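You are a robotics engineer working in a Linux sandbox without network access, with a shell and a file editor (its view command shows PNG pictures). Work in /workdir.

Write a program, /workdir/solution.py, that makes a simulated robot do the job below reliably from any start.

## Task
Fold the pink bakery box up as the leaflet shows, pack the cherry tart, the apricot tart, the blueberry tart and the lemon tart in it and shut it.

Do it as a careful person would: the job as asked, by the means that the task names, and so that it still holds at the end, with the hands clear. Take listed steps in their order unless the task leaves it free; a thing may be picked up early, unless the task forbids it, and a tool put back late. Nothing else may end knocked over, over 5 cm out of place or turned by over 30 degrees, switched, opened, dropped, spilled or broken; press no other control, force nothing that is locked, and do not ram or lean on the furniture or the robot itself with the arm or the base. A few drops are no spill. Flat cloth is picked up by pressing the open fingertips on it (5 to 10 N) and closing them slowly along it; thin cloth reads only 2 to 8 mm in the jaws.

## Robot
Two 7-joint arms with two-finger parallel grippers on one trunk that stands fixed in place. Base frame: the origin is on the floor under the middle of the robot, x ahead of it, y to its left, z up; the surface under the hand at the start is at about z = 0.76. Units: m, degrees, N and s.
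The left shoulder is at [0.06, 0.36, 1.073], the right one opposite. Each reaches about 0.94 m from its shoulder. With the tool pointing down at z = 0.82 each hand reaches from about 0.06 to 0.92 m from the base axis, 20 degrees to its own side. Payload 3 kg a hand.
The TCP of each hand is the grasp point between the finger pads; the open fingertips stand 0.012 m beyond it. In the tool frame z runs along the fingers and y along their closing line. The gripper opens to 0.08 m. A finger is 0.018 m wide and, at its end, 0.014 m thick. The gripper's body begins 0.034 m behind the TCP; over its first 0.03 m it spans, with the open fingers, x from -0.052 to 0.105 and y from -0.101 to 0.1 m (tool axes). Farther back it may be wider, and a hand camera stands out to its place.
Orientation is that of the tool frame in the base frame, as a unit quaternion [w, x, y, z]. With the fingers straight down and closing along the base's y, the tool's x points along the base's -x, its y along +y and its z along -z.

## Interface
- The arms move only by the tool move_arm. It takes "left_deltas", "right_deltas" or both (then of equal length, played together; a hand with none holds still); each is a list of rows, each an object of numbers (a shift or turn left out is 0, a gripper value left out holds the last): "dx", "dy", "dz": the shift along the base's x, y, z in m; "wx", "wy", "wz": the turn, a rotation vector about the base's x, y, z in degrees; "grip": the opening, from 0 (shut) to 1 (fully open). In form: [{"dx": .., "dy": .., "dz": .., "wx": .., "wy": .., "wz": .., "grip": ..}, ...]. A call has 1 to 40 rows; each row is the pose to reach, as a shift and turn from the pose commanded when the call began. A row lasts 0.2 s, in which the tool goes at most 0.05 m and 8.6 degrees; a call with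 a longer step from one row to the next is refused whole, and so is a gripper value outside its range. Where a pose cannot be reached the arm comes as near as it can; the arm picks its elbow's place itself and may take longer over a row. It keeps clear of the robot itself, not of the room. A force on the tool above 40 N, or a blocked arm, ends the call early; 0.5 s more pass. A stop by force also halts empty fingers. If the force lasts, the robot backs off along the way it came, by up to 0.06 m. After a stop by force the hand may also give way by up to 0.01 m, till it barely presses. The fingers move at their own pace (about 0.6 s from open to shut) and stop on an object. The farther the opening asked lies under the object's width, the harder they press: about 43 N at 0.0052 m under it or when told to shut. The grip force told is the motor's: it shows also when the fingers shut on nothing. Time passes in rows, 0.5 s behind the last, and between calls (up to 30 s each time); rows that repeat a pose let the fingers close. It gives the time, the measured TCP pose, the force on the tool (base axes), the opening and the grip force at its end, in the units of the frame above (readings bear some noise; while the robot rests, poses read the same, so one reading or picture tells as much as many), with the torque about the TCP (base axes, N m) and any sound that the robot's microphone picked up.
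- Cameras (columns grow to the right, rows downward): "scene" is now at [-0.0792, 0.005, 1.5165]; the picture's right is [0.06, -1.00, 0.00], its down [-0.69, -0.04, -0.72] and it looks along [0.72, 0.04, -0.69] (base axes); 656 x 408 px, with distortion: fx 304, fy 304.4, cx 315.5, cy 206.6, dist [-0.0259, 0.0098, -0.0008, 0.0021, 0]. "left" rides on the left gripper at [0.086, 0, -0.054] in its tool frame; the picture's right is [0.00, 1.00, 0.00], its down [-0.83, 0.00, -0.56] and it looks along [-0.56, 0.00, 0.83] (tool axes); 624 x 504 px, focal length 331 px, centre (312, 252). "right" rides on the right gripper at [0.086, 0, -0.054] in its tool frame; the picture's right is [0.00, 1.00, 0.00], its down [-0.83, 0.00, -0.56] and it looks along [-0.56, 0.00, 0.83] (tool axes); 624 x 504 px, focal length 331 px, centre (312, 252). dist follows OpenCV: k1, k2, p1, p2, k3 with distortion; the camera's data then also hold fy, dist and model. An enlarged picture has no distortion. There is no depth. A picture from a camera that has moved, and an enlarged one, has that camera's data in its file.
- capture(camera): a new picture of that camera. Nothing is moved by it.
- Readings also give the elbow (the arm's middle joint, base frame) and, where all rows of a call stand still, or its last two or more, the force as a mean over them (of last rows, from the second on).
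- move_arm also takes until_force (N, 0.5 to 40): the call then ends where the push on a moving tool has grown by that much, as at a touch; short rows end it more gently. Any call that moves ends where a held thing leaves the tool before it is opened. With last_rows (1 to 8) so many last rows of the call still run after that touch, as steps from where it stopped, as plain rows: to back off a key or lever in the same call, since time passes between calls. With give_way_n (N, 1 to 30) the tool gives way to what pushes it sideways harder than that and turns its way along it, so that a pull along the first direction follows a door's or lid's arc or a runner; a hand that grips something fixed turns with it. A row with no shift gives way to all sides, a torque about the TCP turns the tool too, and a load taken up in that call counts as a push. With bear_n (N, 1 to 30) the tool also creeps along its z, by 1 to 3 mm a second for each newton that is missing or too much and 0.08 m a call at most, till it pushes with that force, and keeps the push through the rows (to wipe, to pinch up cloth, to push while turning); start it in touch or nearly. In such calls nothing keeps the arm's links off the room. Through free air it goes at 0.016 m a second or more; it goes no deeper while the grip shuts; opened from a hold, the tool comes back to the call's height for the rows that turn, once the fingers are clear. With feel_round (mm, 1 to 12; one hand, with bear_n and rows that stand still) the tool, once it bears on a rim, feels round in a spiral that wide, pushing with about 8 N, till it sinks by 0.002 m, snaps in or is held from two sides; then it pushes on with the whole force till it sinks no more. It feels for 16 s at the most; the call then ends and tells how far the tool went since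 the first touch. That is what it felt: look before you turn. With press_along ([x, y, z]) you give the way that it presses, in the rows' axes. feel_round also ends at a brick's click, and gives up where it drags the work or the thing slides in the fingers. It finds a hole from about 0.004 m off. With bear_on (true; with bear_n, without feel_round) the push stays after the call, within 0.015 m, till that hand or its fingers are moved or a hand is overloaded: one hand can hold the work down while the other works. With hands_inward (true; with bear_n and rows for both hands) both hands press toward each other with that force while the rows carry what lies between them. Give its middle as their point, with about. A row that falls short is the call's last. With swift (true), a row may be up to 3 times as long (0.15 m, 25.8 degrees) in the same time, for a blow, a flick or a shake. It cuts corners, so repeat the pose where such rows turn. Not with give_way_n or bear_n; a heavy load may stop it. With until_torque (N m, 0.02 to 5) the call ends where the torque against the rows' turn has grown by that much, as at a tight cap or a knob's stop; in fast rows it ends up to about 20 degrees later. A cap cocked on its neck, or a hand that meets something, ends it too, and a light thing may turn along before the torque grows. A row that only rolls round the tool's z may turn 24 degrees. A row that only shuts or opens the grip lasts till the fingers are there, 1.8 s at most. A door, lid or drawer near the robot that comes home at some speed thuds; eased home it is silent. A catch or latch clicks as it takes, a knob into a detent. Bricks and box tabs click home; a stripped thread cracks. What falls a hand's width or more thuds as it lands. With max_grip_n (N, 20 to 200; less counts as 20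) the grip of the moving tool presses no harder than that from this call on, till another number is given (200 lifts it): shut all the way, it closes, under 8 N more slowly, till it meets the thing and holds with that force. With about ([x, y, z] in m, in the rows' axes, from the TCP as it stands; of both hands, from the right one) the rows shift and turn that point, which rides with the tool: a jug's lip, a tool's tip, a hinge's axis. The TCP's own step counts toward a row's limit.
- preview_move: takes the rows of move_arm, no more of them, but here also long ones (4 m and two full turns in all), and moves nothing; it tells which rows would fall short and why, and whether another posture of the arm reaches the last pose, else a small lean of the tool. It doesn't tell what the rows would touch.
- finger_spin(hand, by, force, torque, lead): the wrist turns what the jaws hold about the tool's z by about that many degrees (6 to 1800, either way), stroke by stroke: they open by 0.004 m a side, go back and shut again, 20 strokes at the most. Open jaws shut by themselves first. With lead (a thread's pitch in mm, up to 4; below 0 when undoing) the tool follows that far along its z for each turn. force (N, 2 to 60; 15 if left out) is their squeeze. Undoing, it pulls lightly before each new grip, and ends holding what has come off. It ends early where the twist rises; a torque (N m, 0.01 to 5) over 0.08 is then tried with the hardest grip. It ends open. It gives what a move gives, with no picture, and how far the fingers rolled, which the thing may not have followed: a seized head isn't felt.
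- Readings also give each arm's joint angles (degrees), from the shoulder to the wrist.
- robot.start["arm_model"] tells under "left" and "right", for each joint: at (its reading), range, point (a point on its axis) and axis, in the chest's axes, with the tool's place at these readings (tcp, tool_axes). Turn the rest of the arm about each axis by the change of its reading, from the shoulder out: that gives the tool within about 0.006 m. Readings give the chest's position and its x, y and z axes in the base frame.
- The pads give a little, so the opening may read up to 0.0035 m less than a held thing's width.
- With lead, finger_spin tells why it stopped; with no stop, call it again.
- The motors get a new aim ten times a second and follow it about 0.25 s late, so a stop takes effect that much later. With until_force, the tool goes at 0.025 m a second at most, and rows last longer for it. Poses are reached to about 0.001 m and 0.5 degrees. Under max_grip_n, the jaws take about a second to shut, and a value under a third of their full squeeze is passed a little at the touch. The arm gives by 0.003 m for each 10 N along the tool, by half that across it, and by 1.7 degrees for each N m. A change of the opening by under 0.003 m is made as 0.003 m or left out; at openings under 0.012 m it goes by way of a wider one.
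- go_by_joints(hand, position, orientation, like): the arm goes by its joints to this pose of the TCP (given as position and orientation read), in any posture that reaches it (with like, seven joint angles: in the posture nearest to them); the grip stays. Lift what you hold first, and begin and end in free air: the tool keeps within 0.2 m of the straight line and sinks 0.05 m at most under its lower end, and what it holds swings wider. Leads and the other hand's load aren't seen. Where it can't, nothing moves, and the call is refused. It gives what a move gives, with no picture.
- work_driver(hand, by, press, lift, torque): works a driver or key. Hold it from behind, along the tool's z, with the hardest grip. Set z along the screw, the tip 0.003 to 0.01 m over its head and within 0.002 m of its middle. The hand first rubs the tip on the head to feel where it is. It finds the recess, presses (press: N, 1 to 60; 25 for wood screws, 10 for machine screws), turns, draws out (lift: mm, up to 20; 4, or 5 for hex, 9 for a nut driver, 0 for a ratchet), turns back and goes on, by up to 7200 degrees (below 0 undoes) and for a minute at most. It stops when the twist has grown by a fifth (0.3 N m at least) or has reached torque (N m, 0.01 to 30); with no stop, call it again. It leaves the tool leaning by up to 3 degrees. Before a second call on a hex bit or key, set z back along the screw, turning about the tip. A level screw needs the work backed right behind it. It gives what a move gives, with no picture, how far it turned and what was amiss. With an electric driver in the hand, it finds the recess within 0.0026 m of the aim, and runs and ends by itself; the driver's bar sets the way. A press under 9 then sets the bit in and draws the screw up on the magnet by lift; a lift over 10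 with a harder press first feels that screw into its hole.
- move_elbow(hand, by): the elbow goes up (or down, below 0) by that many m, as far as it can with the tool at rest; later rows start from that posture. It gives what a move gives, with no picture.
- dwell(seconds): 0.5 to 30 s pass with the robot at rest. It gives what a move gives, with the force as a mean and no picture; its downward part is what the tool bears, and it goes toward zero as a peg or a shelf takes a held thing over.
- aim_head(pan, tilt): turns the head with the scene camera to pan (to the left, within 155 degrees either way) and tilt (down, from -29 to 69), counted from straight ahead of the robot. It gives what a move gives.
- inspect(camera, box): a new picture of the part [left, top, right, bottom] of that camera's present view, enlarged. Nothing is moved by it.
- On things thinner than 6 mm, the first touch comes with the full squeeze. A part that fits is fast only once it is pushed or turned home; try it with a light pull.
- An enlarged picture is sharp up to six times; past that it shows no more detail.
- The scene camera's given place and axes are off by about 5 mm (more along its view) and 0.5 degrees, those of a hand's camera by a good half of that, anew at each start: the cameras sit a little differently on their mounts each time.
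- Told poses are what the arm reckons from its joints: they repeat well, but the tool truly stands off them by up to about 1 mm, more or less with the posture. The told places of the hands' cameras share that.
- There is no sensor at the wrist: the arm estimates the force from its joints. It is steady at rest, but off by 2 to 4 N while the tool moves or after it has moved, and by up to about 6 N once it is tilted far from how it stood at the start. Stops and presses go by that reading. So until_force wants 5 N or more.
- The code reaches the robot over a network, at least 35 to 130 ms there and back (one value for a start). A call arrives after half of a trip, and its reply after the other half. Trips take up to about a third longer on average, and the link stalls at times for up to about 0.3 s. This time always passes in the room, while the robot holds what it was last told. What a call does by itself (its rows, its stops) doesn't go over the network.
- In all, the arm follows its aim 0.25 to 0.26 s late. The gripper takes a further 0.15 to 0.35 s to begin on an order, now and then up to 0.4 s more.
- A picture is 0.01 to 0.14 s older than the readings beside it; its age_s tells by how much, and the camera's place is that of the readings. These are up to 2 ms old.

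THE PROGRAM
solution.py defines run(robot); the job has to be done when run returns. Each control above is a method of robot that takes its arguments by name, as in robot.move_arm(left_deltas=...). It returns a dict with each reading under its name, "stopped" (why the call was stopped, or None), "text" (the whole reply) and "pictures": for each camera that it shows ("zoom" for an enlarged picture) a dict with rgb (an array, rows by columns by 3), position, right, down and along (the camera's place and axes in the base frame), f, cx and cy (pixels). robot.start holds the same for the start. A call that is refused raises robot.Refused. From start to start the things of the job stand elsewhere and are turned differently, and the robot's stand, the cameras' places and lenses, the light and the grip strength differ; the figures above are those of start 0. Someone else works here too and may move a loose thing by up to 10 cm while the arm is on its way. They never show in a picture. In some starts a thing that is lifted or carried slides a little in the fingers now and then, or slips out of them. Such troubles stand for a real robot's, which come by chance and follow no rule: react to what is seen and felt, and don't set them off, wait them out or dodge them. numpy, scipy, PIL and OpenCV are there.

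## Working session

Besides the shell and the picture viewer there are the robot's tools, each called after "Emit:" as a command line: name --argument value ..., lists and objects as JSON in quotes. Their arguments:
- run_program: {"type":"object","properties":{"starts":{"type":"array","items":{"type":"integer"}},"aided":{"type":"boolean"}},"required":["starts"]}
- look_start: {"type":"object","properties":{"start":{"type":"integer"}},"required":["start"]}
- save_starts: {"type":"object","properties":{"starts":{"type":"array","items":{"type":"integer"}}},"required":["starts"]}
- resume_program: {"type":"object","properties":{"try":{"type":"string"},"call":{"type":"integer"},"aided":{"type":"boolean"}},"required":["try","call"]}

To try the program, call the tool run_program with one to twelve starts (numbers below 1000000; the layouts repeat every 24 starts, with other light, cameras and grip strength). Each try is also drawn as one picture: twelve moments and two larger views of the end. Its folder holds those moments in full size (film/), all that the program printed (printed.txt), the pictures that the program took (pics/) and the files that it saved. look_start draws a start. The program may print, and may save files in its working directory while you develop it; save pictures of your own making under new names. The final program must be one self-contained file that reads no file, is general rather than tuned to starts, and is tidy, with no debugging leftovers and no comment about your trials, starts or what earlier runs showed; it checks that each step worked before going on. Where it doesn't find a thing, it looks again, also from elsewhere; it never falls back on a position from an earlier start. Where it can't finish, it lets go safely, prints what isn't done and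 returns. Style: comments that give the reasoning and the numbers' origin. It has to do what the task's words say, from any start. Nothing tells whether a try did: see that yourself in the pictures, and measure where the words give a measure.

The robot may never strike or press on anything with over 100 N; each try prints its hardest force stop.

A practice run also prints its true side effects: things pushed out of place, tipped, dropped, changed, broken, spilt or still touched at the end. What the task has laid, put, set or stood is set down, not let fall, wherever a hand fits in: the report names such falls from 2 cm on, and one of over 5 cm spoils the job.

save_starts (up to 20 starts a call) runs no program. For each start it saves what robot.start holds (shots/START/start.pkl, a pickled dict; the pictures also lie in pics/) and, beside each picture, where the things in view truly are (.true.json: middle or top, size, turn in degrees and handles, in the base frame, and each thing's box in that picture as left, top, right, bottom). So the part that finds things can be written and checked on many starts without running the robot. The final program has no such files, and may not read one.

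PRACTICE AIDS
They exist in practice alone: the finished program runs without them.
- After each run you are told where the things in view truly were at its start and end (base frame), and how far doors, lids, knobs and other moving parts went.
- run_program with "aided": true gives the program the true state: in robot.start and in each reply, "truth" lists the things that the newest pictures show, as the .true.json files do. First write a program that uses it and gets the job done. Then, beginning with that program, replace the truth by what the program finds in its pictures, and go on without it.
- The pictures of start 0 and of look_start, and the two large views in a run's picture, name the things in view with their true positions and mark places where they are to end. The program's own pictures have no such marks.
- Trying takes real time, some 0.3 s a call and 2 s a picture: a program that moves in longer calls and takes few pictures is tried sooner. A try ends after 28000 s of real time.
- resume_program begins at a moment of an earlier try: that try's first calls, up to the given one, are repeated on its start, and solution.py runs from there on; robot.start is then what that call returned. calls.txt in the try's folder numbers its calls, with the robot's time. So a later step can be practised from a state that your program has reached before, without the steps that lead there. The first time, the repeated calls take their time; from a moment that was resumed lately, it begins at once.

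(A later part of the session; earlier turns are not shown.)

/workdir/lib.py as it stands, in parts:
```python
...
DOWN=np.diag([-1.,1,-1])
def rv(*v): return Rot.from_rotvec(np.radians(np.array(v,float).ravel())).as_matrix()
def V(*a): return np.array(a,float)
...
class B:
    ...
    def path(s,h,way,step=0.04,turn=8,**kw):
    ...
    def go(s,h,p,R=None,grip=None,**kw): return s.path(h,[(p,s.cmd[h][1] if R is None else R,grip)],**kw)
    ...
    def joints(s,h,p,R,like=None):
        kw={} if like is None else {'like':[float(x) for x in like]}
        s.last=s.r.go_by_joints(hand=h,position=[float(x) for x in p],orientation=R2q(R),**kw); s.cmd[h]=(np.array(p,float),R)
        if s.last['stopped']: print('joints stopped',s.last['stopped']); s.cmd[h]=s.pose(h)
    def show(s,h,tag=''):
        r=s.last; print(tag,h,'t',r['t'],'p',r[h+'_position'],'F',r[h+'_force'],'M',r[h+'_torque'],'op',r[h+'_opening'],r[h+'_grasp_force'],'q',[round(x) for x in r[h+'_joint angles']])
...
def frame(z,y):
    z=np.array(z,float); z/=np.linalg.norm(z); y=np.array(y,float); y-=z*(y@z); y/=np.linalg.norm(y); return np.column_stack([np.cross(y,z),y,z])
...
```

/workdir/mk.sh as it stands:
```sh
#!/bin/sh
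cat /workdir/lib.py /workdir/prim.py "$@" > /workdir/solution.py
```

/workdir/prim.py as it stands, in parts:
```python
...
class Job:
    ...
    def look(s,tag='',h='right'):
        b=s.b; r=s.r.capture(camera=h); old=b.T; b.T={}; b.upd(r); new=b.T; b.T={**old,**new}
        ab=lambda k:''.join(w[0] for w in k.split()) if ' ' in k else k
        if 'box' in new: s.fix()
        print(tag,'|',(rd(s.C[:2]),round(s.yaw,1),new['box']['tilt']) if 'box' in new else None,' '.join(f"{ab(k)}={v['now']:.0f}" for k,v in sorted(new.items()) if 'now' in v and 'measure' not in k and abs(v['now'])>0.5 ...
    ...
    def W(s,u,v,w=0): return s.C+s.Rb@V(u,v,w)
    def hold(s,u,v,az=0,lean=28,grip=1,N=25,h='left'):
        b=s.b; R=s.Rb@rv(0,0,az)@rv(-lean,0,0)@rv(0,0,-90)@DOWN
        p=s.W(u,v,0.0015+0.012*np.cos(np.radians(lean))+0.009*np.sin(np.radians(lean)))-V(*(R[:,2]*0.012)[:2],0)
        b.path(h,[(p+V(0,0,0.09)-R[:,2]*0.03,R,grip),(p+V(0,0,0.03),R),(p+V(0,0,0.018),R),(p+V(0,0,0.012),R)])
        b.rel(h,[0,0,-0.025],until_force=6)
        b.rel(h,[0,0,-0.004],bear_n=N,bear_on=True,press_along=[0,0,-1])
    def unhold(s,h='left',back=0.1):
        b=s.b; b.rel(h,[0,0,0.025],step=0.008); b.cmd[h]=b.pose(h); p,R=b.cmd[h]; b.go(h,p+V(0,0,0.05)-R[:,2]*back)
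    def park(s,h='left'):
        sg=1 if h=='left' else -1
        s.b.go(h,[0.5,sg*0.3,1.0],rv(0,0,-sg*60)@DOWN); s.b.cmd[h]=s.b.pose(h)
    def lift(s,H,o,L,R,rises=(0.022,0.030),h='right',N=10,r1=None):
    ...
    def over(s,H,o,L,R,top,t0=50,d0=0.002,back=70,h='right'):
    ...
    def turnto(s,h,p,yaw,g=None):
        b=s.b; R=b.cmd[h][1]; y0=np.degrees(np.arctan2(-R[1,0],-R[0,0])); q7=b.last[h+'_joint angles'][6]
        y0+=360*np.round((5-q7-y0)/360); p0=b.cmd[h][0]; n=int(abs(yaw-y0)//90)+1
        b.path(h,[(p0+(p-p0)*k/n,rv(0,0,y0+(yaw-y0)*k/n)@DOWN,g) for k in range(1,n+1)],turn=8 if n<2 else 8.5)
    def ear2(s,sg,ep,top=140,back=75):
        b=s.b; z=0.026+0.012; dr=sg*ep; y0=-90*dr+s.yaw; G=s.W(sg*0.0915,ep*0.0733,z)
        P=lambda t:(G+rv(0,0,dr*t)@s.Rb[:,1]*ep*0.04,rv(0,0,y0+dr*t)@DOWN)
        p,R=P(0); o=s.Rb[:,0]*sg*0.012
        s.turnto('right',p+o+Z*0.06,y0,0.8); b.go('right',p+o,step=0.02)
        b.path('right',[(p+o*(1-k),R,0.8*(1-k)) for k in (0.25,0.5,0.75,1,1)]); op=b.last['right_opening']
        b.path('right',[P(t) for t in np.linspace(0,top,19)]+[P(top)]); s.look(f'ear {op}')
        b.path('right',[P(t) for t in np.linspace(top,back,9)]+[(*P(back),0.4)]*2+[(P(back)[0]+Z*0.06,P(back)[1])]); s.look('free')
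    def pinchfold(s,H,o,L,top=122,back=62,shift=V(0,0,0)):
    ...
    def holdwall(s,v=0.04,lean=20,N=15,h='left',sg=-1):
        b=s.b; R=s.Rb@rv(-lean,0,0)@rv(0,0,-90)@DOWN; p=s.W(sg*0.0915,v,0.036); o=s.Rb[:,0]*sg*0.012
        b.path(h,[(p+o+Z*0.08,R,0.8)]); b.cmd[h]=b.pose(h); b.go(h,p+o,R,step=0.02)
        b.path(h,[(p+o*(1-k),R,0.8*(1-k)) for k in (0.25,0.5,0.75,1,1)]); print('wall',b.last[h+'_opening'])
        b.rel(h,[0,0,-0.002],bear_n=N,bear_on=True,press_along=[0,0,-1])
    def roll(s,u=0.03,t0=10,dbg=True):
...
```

Emit:
resume_program --try "021_start0" --call 83 --aided true

```text
start 0: the program ran to its end; ended at 213 s after 44 calls; force stops 0; side effects: bakery box left side is still touched; picture: runs/023_start0/film.png
truly, at the start (base frame, m): pink bakery box middle [0.686, -0.222, 0.761], turned 2.0 degrees; cherry tart middle [0.727, 0.36, 0.774], turned -85.0 degrees; pink bakery box inside top [0.686, -0.22, 0.763], turned 2.0 degrees; apricot tart middle [0.734, 0.272, 0.774], turned -62.0 degrees; blueberry tart middle [0.655, 0.354, 0.774], turned -39.0 degrees; lemon tart middle [0.662, 0.267, 0.774], turned -16.0 degrees; measure button middle [0.657, 0.497, 0.789], slid to -0.0 (shut 0.0, open 0.003); tin tart tray middle [0.695, 0.313, 0.766], turned -85.0 degrees; laser measure middle [0.675, 0.5, 0.773], turned 8.0 degrees; pink bakery box left back ear middle [0.566, -0.124, 0.761], turned to 0.0 degrees (shut 90.0, open 0.0); pink bakery box left side middle [0.569, -0.226, 0.761], turned to -0.0 degrees (shut 90.0, open 0.0); pink bakery box left lid wing middle [0.573, -0.023, 0.761], turned to 0.0 degrees (shut 90.0, open 0.0); pink bakery box back wall middle [0.683, -0.12, 0.761], turned to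 -0.0 degrees (shut 90.0, open 0.0); pink bakery box lid middle [0.679, -0.023, 0.761], turned to 0.0 degrees (shut 90.0, open 0.0); pink bakery box left front ear middle [0.573, -0.329, 0.761], turned to -0.0 degrees (shut 90.0, open 0.0); pink bakery box lid flap middle [0.676, 0.07, 0.761], turned to 0.0 degrees (shut 90.0, open 0.0)
truly, at the end (base frame, m): pink bakery box middle [0.672, -0.25, 0.761], turned -2.0 degrees; pink bakery box inside top [0.672, -0.248, 0.763], turned -2.0 degrees; pink bakery box left side middle [0.58, -0.247, 0.787], turned to 89.4 degrees (shut 90.0, open 0.0); pink bakery box left back ear middle [0.61, -0.166, 0.787], turned to 72.8 degrees (shut 90.0, open 0.0); pink bakery box right front ear middle [0.743, -0.334, 0.795], turned to 73.1 degrees (shut 90.0, open 0.0); pink bakery box front wall middle [0.669, -0.352, 0.762], turned to -0.0 degrees (shut 90.0, open 0.0); pink bakery box left front ear middle [0.606, -0.329, 0.787], turned to 73.3 degrees (shut 90.0, open 0.0); pink bakery box back wall middle [0.676, -0.148, 0.762], turned to 0.0 degrees (shut 90.0, open 0.0); pink bakery box wall top middle [0.668, -0.381, 0.763], turned to 22.6 degrees (shut 90.0, open 0.0); pink bakery box inner wall middle [0.667, -0.407, 0.774], turned to 0.4 degrees (shut 90.0, open 0.0); pink bakery box right side middle [0.772, -0.253, 0.786], turned to 70.2 degrees (shut 90.0, open 0.0); pink bakery box left lid wing middle [0.573, -0.044, 0.762], turned to 0.0 degrees (shut 90.0, open 0.0); pink bakery box right back ear middle [0.749, -0.171, 0.795], turned to 72.5 degrees (shut 90.0, open 0.0); pink bakery box lid middle [0.679, -0.051, 0.762], turned to -0.0 degrees (shut 90.0, open 0.0); pink bakery box right lid wing middle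 [0.785, -0.051, 0.762], turned to 0.3 degrees (shut 90.0, open 0.0); pink bakery box lid flap middle [0.682, 0.042, 0.762], turned to 0.0 degrees (shut 90.0, open 0.0)
truly, parts that move: measure button slides from 0 (shut) to 3 (open) mm: -0 at the start, -0 to -0 on the way, -0 at the end; pink bakery box left back ear turns from 90 (shut) to 0 (open) degrees: 0 at the start, 0 to 72.9 on the way, 72.8 at the end; pink bakery box left side turns from 90 (shut) to 0 (open) degrees: -0 at the start, -0 to 90 on the way, 89.4 at the end; pink bakery box left lid wing turns from 90 (shut) to 0 (open) degrees: 0 at the start, 0 to 0 on the way, 0 at the end; pink bakery box back wall turns from 90 (shut) to 0 (open) degrees: -0 at the start, -0 to -0 on the way, 0 at the end; pink bakery box lid turns from 90 (shut) to 0 (open) degrees: 0 at the start, 0 to 0 on the way, -0 at the end; pink bakery box left front ear turns from 90 (shut) to 0 (open) degrees: -0 at the start, -0 to 73.6 on the way, 73.3 at the end; pink bakery box lid flap turns from 90 (shut) to 0 (open) degrees: 0 at the start, 0 to 0 on the way, 0 at the end
 | ([0.67, -0.249], -2.0, 0) lfe=73 rfe=74 F [1.7, 1.1, 2.6] [-0.5, -1.3, 0.7] t 159.4
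wall 0.0029
 | ([0.67, -0.25], -2.0, 0) lbe=73 lfe=73 ls=90 rbe=72 rfe=73 F [1.6, 0.9, 3.9] [-2.3, -0.8, 14.7] t 165.5
edge 0.001465852866111365
0.025 | ([0.671, -0.248], -2.0, 0) fw=6 iw=6 lbe=73 lfe=73 ls=90 rbe=72 rfe=73 wt=7 F [1.3, -6.0, 1.9] [-2.7, 4.4, 15.9] t 174.5
0.05 | ([0.671, -0.248], -2.0, 0) fw=10 iw=14 lbe=73 lfe=73 ls=89 rbe=72 rfe=73 wt=19 F [0.3, -3.3, 1.9] [-4.0, 4.2, 16.0] t 178.7
0.075 | ([0.672, -0.248], -2.0, 0) fw=11 iw=14 lbe=73 lfe=74 ls=89 rbe=72 rfe=73 wt=52 F [0.9, -0.5, 1.9] [-3.1, 5.1, 14.5] t 182.8
free | ([0.672, -0.249], -2.0, 0) lbe=73 lfe=73 ls=90 rbe=72 rfe=73 wt=22 F [0.9, -1.1, 3.4] [-2.2, 1.9, 15.4] t 186.7
0.036 | ([0.672, -0.249], -2.0, 0) lbe=73 lfe=73 ls=90 rbe=72 rfe=73 wt=23 F [0.3, -1.2, 3.7] [-0.9, 1.9, 13.5] t 191.7
0.036 | ([0.672, -0.249], -2.0, 0) lbe=73 lfe=73 ls=90 rbe=72 rfe=73 wt=23 F [-0.7, 0.2, 2.1] [-1.0, 1.5, 13.7] t 193.3
0.036 | ([0.672, -0.249], -2.0, 0) lbe=73 lfe=73 ls=90 rfe=73 rs=70 wt=23 F [1.3, -1.3, 6.5] [-0.8, 1.5, 13.6] t 195.4
0.036 | ([0.672, -0.249], -2.0, 0) lbe=73 lfe=73 ls=90 rfe=73 rs=70 wt=23 F [1.1, -1.7, 5.7] [-0.8, 1.6, 14.3] t 197.4
0.036 | ([0.672, -0.249], -2.0, 0) lbe=73 lfe=73 ls=90 rfe=73 rs=70 wt=23 F [1.8, -0.2, 5.0] [-1.2, 2.1, 14.2] t 199.4
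0.036 | ([0.672, -0.249], -2.0, 0) lbe=73 lfe=73 ls=90 rbe=72 rfe=73 rs=70 wt=23 F [0.9, 0.6, 4.7] [-0.4, 0.7, 13.0] t 201.4
0.036 | ([0.672, -0.25], -2.0, 0) lbe=73 lfe=73 ls=90 rbe=72 rfe=73 rs=70 wt=23 F [1.0, -1.6, 6.1] [-0.3, 1.1, 14.2] t 203.4
0.0274 | ([0.672, -0.25], -2.0, 0) lbe=73 lfe=73 ls=90 rbe=72 rfe=73 rs=70 wt=23 F [0.7, -0.4, 2.4] [-0.5, 0.7, 14.6] t 205.9
0.0104 | ([0.672, -0.25], -2.0, 0) lbe=73 lfe=73 ls=89 rbe=72 rfe=73 rs=70 wt=23 F [0.7, 0.3, 3.9] [-0.6, 1.7, 14.6] t 207.9
0.0 | ([0.672, -0.25], -2.0, 0) lbe=73 lfe=73 ls=89 rbe=72 rfe=73 rs=70 wt=23 F [0.8, 0.4, 3.8] [-0.8, 1.6, 14.5] t 209.5
open | ([0.672, -0.25], -2.0, 0) lbe=73 lfe=73 ls=89 rbe=72 rfe=73 rs=70 wt=23 F [0.5, 0.3, 4.7] [-0.4, 1.4, 13.4] t 211.1
up | ([0.672, -0.25], -2.0, 0) lbe=73 lfe=73 ls=89 rfe=73 rs=70 wt=23 F [0.6, 1.2, 2.5] [-0.4, 0.5, 16.8] t 212.4
```

```bash
cd /workdir
cat >> prim.py <<'E'
    def frontpinch(s,top=70,back=33,shift=V(0,0,0),psi=15):
        b=s.b; U,Vv=s.Rb[:,0],s.Rb[:,1]; H=s.W(0,-0.0765); ax=-U
        zt=U*np.cos(np.radians(psi))+Vv*np.sin(np.radians(psi)); R0=frame(zt,-Z); p0=-U*0.076-Vv*0.052-zt*0.012
        P=lambda t,d=0:(H+rv(ax*t)@(p0-zt*d),rv(ax*t)@R0)
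        b.go('right',[0.45,H[1]-0.05,0.95],DOWN,0.3)
        b.joints('right',P(0,0.08)[0],R0,[40,52,-20,135,-105,75,90]); b.show('right')
        b.path('right',[P(0,0.04),P(0)],step=0.02)
        b.path('right',[(*P(0),0)]*2); print('grip',b.last['right_opening'])
        b.path('right',[P(t) for t in np.linspace(0,top,15)]+[P(top)]); s.look('top')
        b.path('right',[P(t) for t in np.linspace(top,back,6)])
        H=H+shift; b.path('right',[P(back)],step=0.01)
        b.path('right',[(*P(back),0.2)]*2)
        b.path('right',[P(back,0.08)],step=0.02); s.look('free')
E
cat > ex/e13.py <<'E'
def run(robot):
    j=Job(robot); b=j.b; j.look(); W=j.W
    RR=j.Rb@rv(0,0,90)@DOWN
    H=W(0.0915,-0.055); o=j.Rb[:,0]
    H,th,d0=j.lift(H,o,0.051,RR); j.over(H,o,0.051,RR,140,th,d0)
    j.unhold(); j.park(); j.look()
    j.pinchfold(W(-0.0915,0),-j.Rb[:,0],0.051,shift=V(-0.015,0,0))
    b.joints('right',W(-0.05,-0.05,0.16),j.Rb@rv(0,0,90)@DOWN,[0,40,10,100,-10,30,-70]); j.look()
    j.hold(0.01,0.285,0)
    j.ear2(1,-1); j.ear2(-1,-1); j.ear2(-1,1); j.ear2(1,1)
    j.turnto('right',W(0,-0.18,0.12),j.yaw); j.unhold(back=0.02); j.park(); j.look()
    j.frontpinch(shift=V(0.045,0,0))
    b.joints('right',W(-0.0,-0.2,0.16),j.Rb@DOWN,[0,40,10,100,-10,30,10]); j.look()
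    j.holdwall(); j.look()
    j.roll(u=0.02,t0=28)
E
./mk.sh ex/e13.py
```

```text
(no output)
```

Emit:
resume_program --try "019_start0" --call 10 --aided true

```text
start 0: the program ran to its end; ended at 200 s after 99 calls; force stops 3, the hardest at 77 N; side effects: bakery box left side is still touched; picture: runs/024_start0/film.png
truly, at the start (base frame, m): pink bakery box middle [0.686, -0.222, 0.761], turned 2.0 degrees; cherry tart middle [0.727, 0.36, 0.774], turned -85.0 degrees; pink bakery box inside top [0.686, -0.22, 0.763], turned 2.0 degrees; apricot tart middle [0.734, 0.272, 0.774], turned -62.0 degrees; blueberry tart middle [0.655, 0.354, 0.774], turned -39.0 degrees; lemon tart middle [0.662, 0.267, 0.774], turned -16.0 degrees; measure button middle [0.657, 0.497, 0.789], slid to -0.0 (shut 0.0, open 0.003); tin tart tray middle [0.695, 0.313, 0.766], turned -85.0 degrees; laser measure middle [0.675, 0.5, 0.773], turned 8.0 degrees; pink bakery box left back ear middle [0.566, -0.124, 0.761], turned to 0.0 degrees (shut 90.0, open 0.0); pink bakery box left side middle [0.569, -0.226, 0.761], turned to -0.0 degrees (shut 90.0, open 0.0); pink bakery box left lid wing middle [0.573, -0.023, 0.761], turned to 0.0 degrees (shut 90.0, open 0.0); pink bakery box back wall middle [0.683, -0.12, 0.761], turned to -0.0 degrees (shut 90.0, open 0.0); pink bakery box lid middle [0.679, -0.023, 0.761], turned to 0.0 degrees (shut 90.0, open 0.0); pink bakery box left front ear middle [0.573, -0.329, 0.761], turned to -0.0 degrees (shut 90.0, open 0.0); pink bakery box lid flap middle [0.676, 0.07, 0.761], turned to 0.0 degrees (shut 90.0, open 0.0)
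truly, at the end (base frame, m): pink bakery box middle [0.667, -0.249, 0.762], turned -1.0 degrees; pink bakery box inside top [0.667, -0.248, 0.763], turned -1.0 degrees; pink bakery box left side middle [0.575, -0.247, 0.787], turned to 88.5 degrees (shut 90.0, open 0.0); pink bakery box left back ear middle [0.604, -0.166, 0.788], turned to 73.2 degrees (shut 90.0, open 0.0); pink bakery box back wall middle [0.67, -0.147, 0.762], turned to 0.0 degrees (shut 90.0, open 0.0); pink bakery box left front ear middle [0.602, -0.326, 0.788], turned to 80.4 degrees (shut 90.0, open 0.0); pink bakery box left lid wing middle [0.566, -0.044, 0.762], turned to 0.0 degrees (shut 90.0, open 0.0); pink bakery box front wall middle [0.665, -0.349, 0.772], turned to 23.7 degrees (shut 90.0, open 0.0); pink bakery box right back ear middle [0.745, -0.169, 0.795], turned to 72.6 degrees (shut 90.0, open 0.0); pink bakery box inner wall middle [0.663, -0.401, 0.795], turned to 0.2 degrees (shut 90.0, open 0.0); pink bakery box wall top middle [0.664, -0.376, 0.784], turned to 1.0 degrees (shut 90.0, open 0.0); pink bakery box lid middle [0.672, -0.05, 0.762], turned to -0.0 degrees (shut 90.0, open 0.0); pink bakery box right side middle [0.768, -0.252, 0.785], turned to 68.0 degrees (shut 90.0, open 0.0); pink bakery box right front ear middle [0.74, -0.333, 0.796], turned to 72.6 degrees (shut 90.0, open 0.0); pink bakery box right lid wing middle [0.779, -0.049, 0.762], turned to 0.4 degrees (shut 90.0, open 0.0); pink bakery box lid flap middle [0.674, 0.042, 0.762], turned to 0.0 degrees (shut 90.0, open 0.0)
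truly, parts that move: measure button slides from 0 (shut) to 3 (open) mm: -0 at the start, -0 to -0 on the way, -0 at the end; pink bakery box left back ear turns from 90 (shut) to 0 (open) degrees: 0 at the start, 0 to 139.8 on the way, 73.2 at the end; pink bakery box left side turns from 90 (shut) to 0 (open) degrees: -0 at the start, -0 to 121.2 on the way, 88.5 at the end; pink bakery box left lid wing turns from 90 (shut) to 0 (open) degrees: 0 at the start, 0 to 0 on the way, 0 at the end; pink bakery box back wall turns from 90 (shut) to 0 (open) degrees: -0 at the start, -0.4 to 0.5 on the way, 0 at the end; pink bakery box lid turns from 90 (shut) to 0 (open) degrees: 0 at the start, 0 to 0.1 on the way, -0 at the end; pink bakery box left front ear turns from 90 (shut) to 0 (open) degrees: -0 at the start, -0 to 140.2 on the way, 80.4 at the end; pink bakery box lid flap turns from 90 (shut) to 0 (open) degrees: 0 at the start, 0 to 0.3 on the way, 0 at the end
, 25.0] t 99.8
free | ([0.618, -0.248], -2.0, 0) ls=62 rbe=-1 rfe=73 rs=71 F [-0.9, 0.7, 3.9] [-6.1, -0.8, 24.1] t 105.9
ear 0.0029 | ([0.619, -0.248], -2.0, 0) lfe=140 ls=91 rbe=-1 rfe=73 rs=71 F [-0.4, -3.1, 4.4] [-3.4, -1.6, 24.2] t 117.8
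free | ([0.619, -0.248], -2.0, 0) lfe=73 ls=63 rbe=-1 rfe=73 rs=71 F [2.0, 0.2, 1.1] [-3.8, -1.4, 24.9] t 123.4
ear 0.0029 | ([0.618, -0.248], -2.0, 0) lbe=140 lfe=73 ls=90 rbe=-1 rfe=73 rs=71 F [2.7, -2.5, 2.4] [-3.8, -0.6, 25.1] t 135.2
free | ([0.617, -0.248], -2.0, 0) lbe=74 lfe=73 ls=63 rbe=-1 rfe=73 rs=71 F [3.0, -0.2, 4.1] [-5.8, 0.8, 26.5] t 140.9
ear 0.0029 | ([0.619, -0.249], -2.0, 0) lbe=74 lfe=73 ls=63 rbe=140 rfe=73 rs=90 F [1.4, -3.2, 3.2] [-3.4, -0.1, 24.9] t 152.0
free | ([0.619, -0.249], -2.0, 0) lbe=74 lfe=73 ls=63 rbe=73 rfe=73 rs=71 F [-0.2, 1.7, 2.7] [-2.9, -0.2, 24.4] t 157.5
 | ([0.619, -0.248], -2.0, 0) lbe=74 lfe=73 ls=63 rbe=73 rfe=73 rs=71 F [1.2, -0.1, 2.2] [0.0, -1.4, 1.9] t 164.3
 right t 170.7 p [0.4497, -0.395, 0.7616] F [0.0, -0.2, 3.7] M [-0.32, 0.41, -0.45] op 0.0238 0.0 q [-99, 72, 40, 150, 108, 56, 50]
grip 0.0027
top | ([0.619, -0.245], -2.0, 1) fw=66 lbe=73 lfe=81 ls=62 rbe=73 rfe=79 rs=68 wt=4 F [-0.9, -3.7, 3.5] [0.1, -1.3, 1.1] t 177.5
free | ([0.664, -0.249], -2.0, 0) fw=30 lbe=73 lfe=73 ls=62 rfe=73 rs=68 wt=1 F [0.0, -2.5, 4.4] [-0.5, -0.3, -0.1] t 184.1
joints stopped stopped (right hand): the force on the tool passed its limit at 77 N (the readings are from after the stop); the commanded pose is now the measured one
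 | ([0.664, -0.249], -2.0, 0) fw=30 lbe=73 lfe=73 ls=62 rbe=73 rfe=73 rs=68 wt=1 F [-3.6, -2.0, 4.2] [0.3, -1.9, 0.1] t 186.6
wall 0.0029
 | ([0.666, -0.249], -2.0, 0) fw=24 lbe=73 lfe=82 ls=89 rbe=73 rfe=73 rs=68 wt=1 F [-1.4, -2.0, 1.5] [-4.2, 2.5, 13.2] t 194.6
   >> ['stopped in row 3 (right hand): the force on the tool passed its limit at 40 N (the readings are from after the stop); the commanded pose is now the me']
   >> ['stopped in row 3 (right hand): the force on the tool passed its limit at 46 N (the readings are from after the stop); the commanded pose is now the me']
0.0356 | ([0.667, -0.249], -1.0, 0) fw=24 lbe=73 lfe=81 ls=88 rbe=73 rfe=73 rs=68 wt=1 F [-2.8, -1.4, 1.5] [-1.4, -1.6, 0.1] t 196.8
open | ([0.667, -0.249], -1.0, 0) fw=24 lbe=73 lfe=81 ls=89 rbe=73 rfe=73 rs=68 wt=1 F [0.6, 0.1, 2.5] [-1.6, -2.0, 0.6] t 198.4
up | ([0.667, -0.249], -1.0, 0) fw=24 lbe=73 lfe=80 ls=88 rbe=73 rfe=73 rs=68 wt=1 F [1.6, 1.7, 1.2] [1.0, -1.0, 0.9] t 199.6
```

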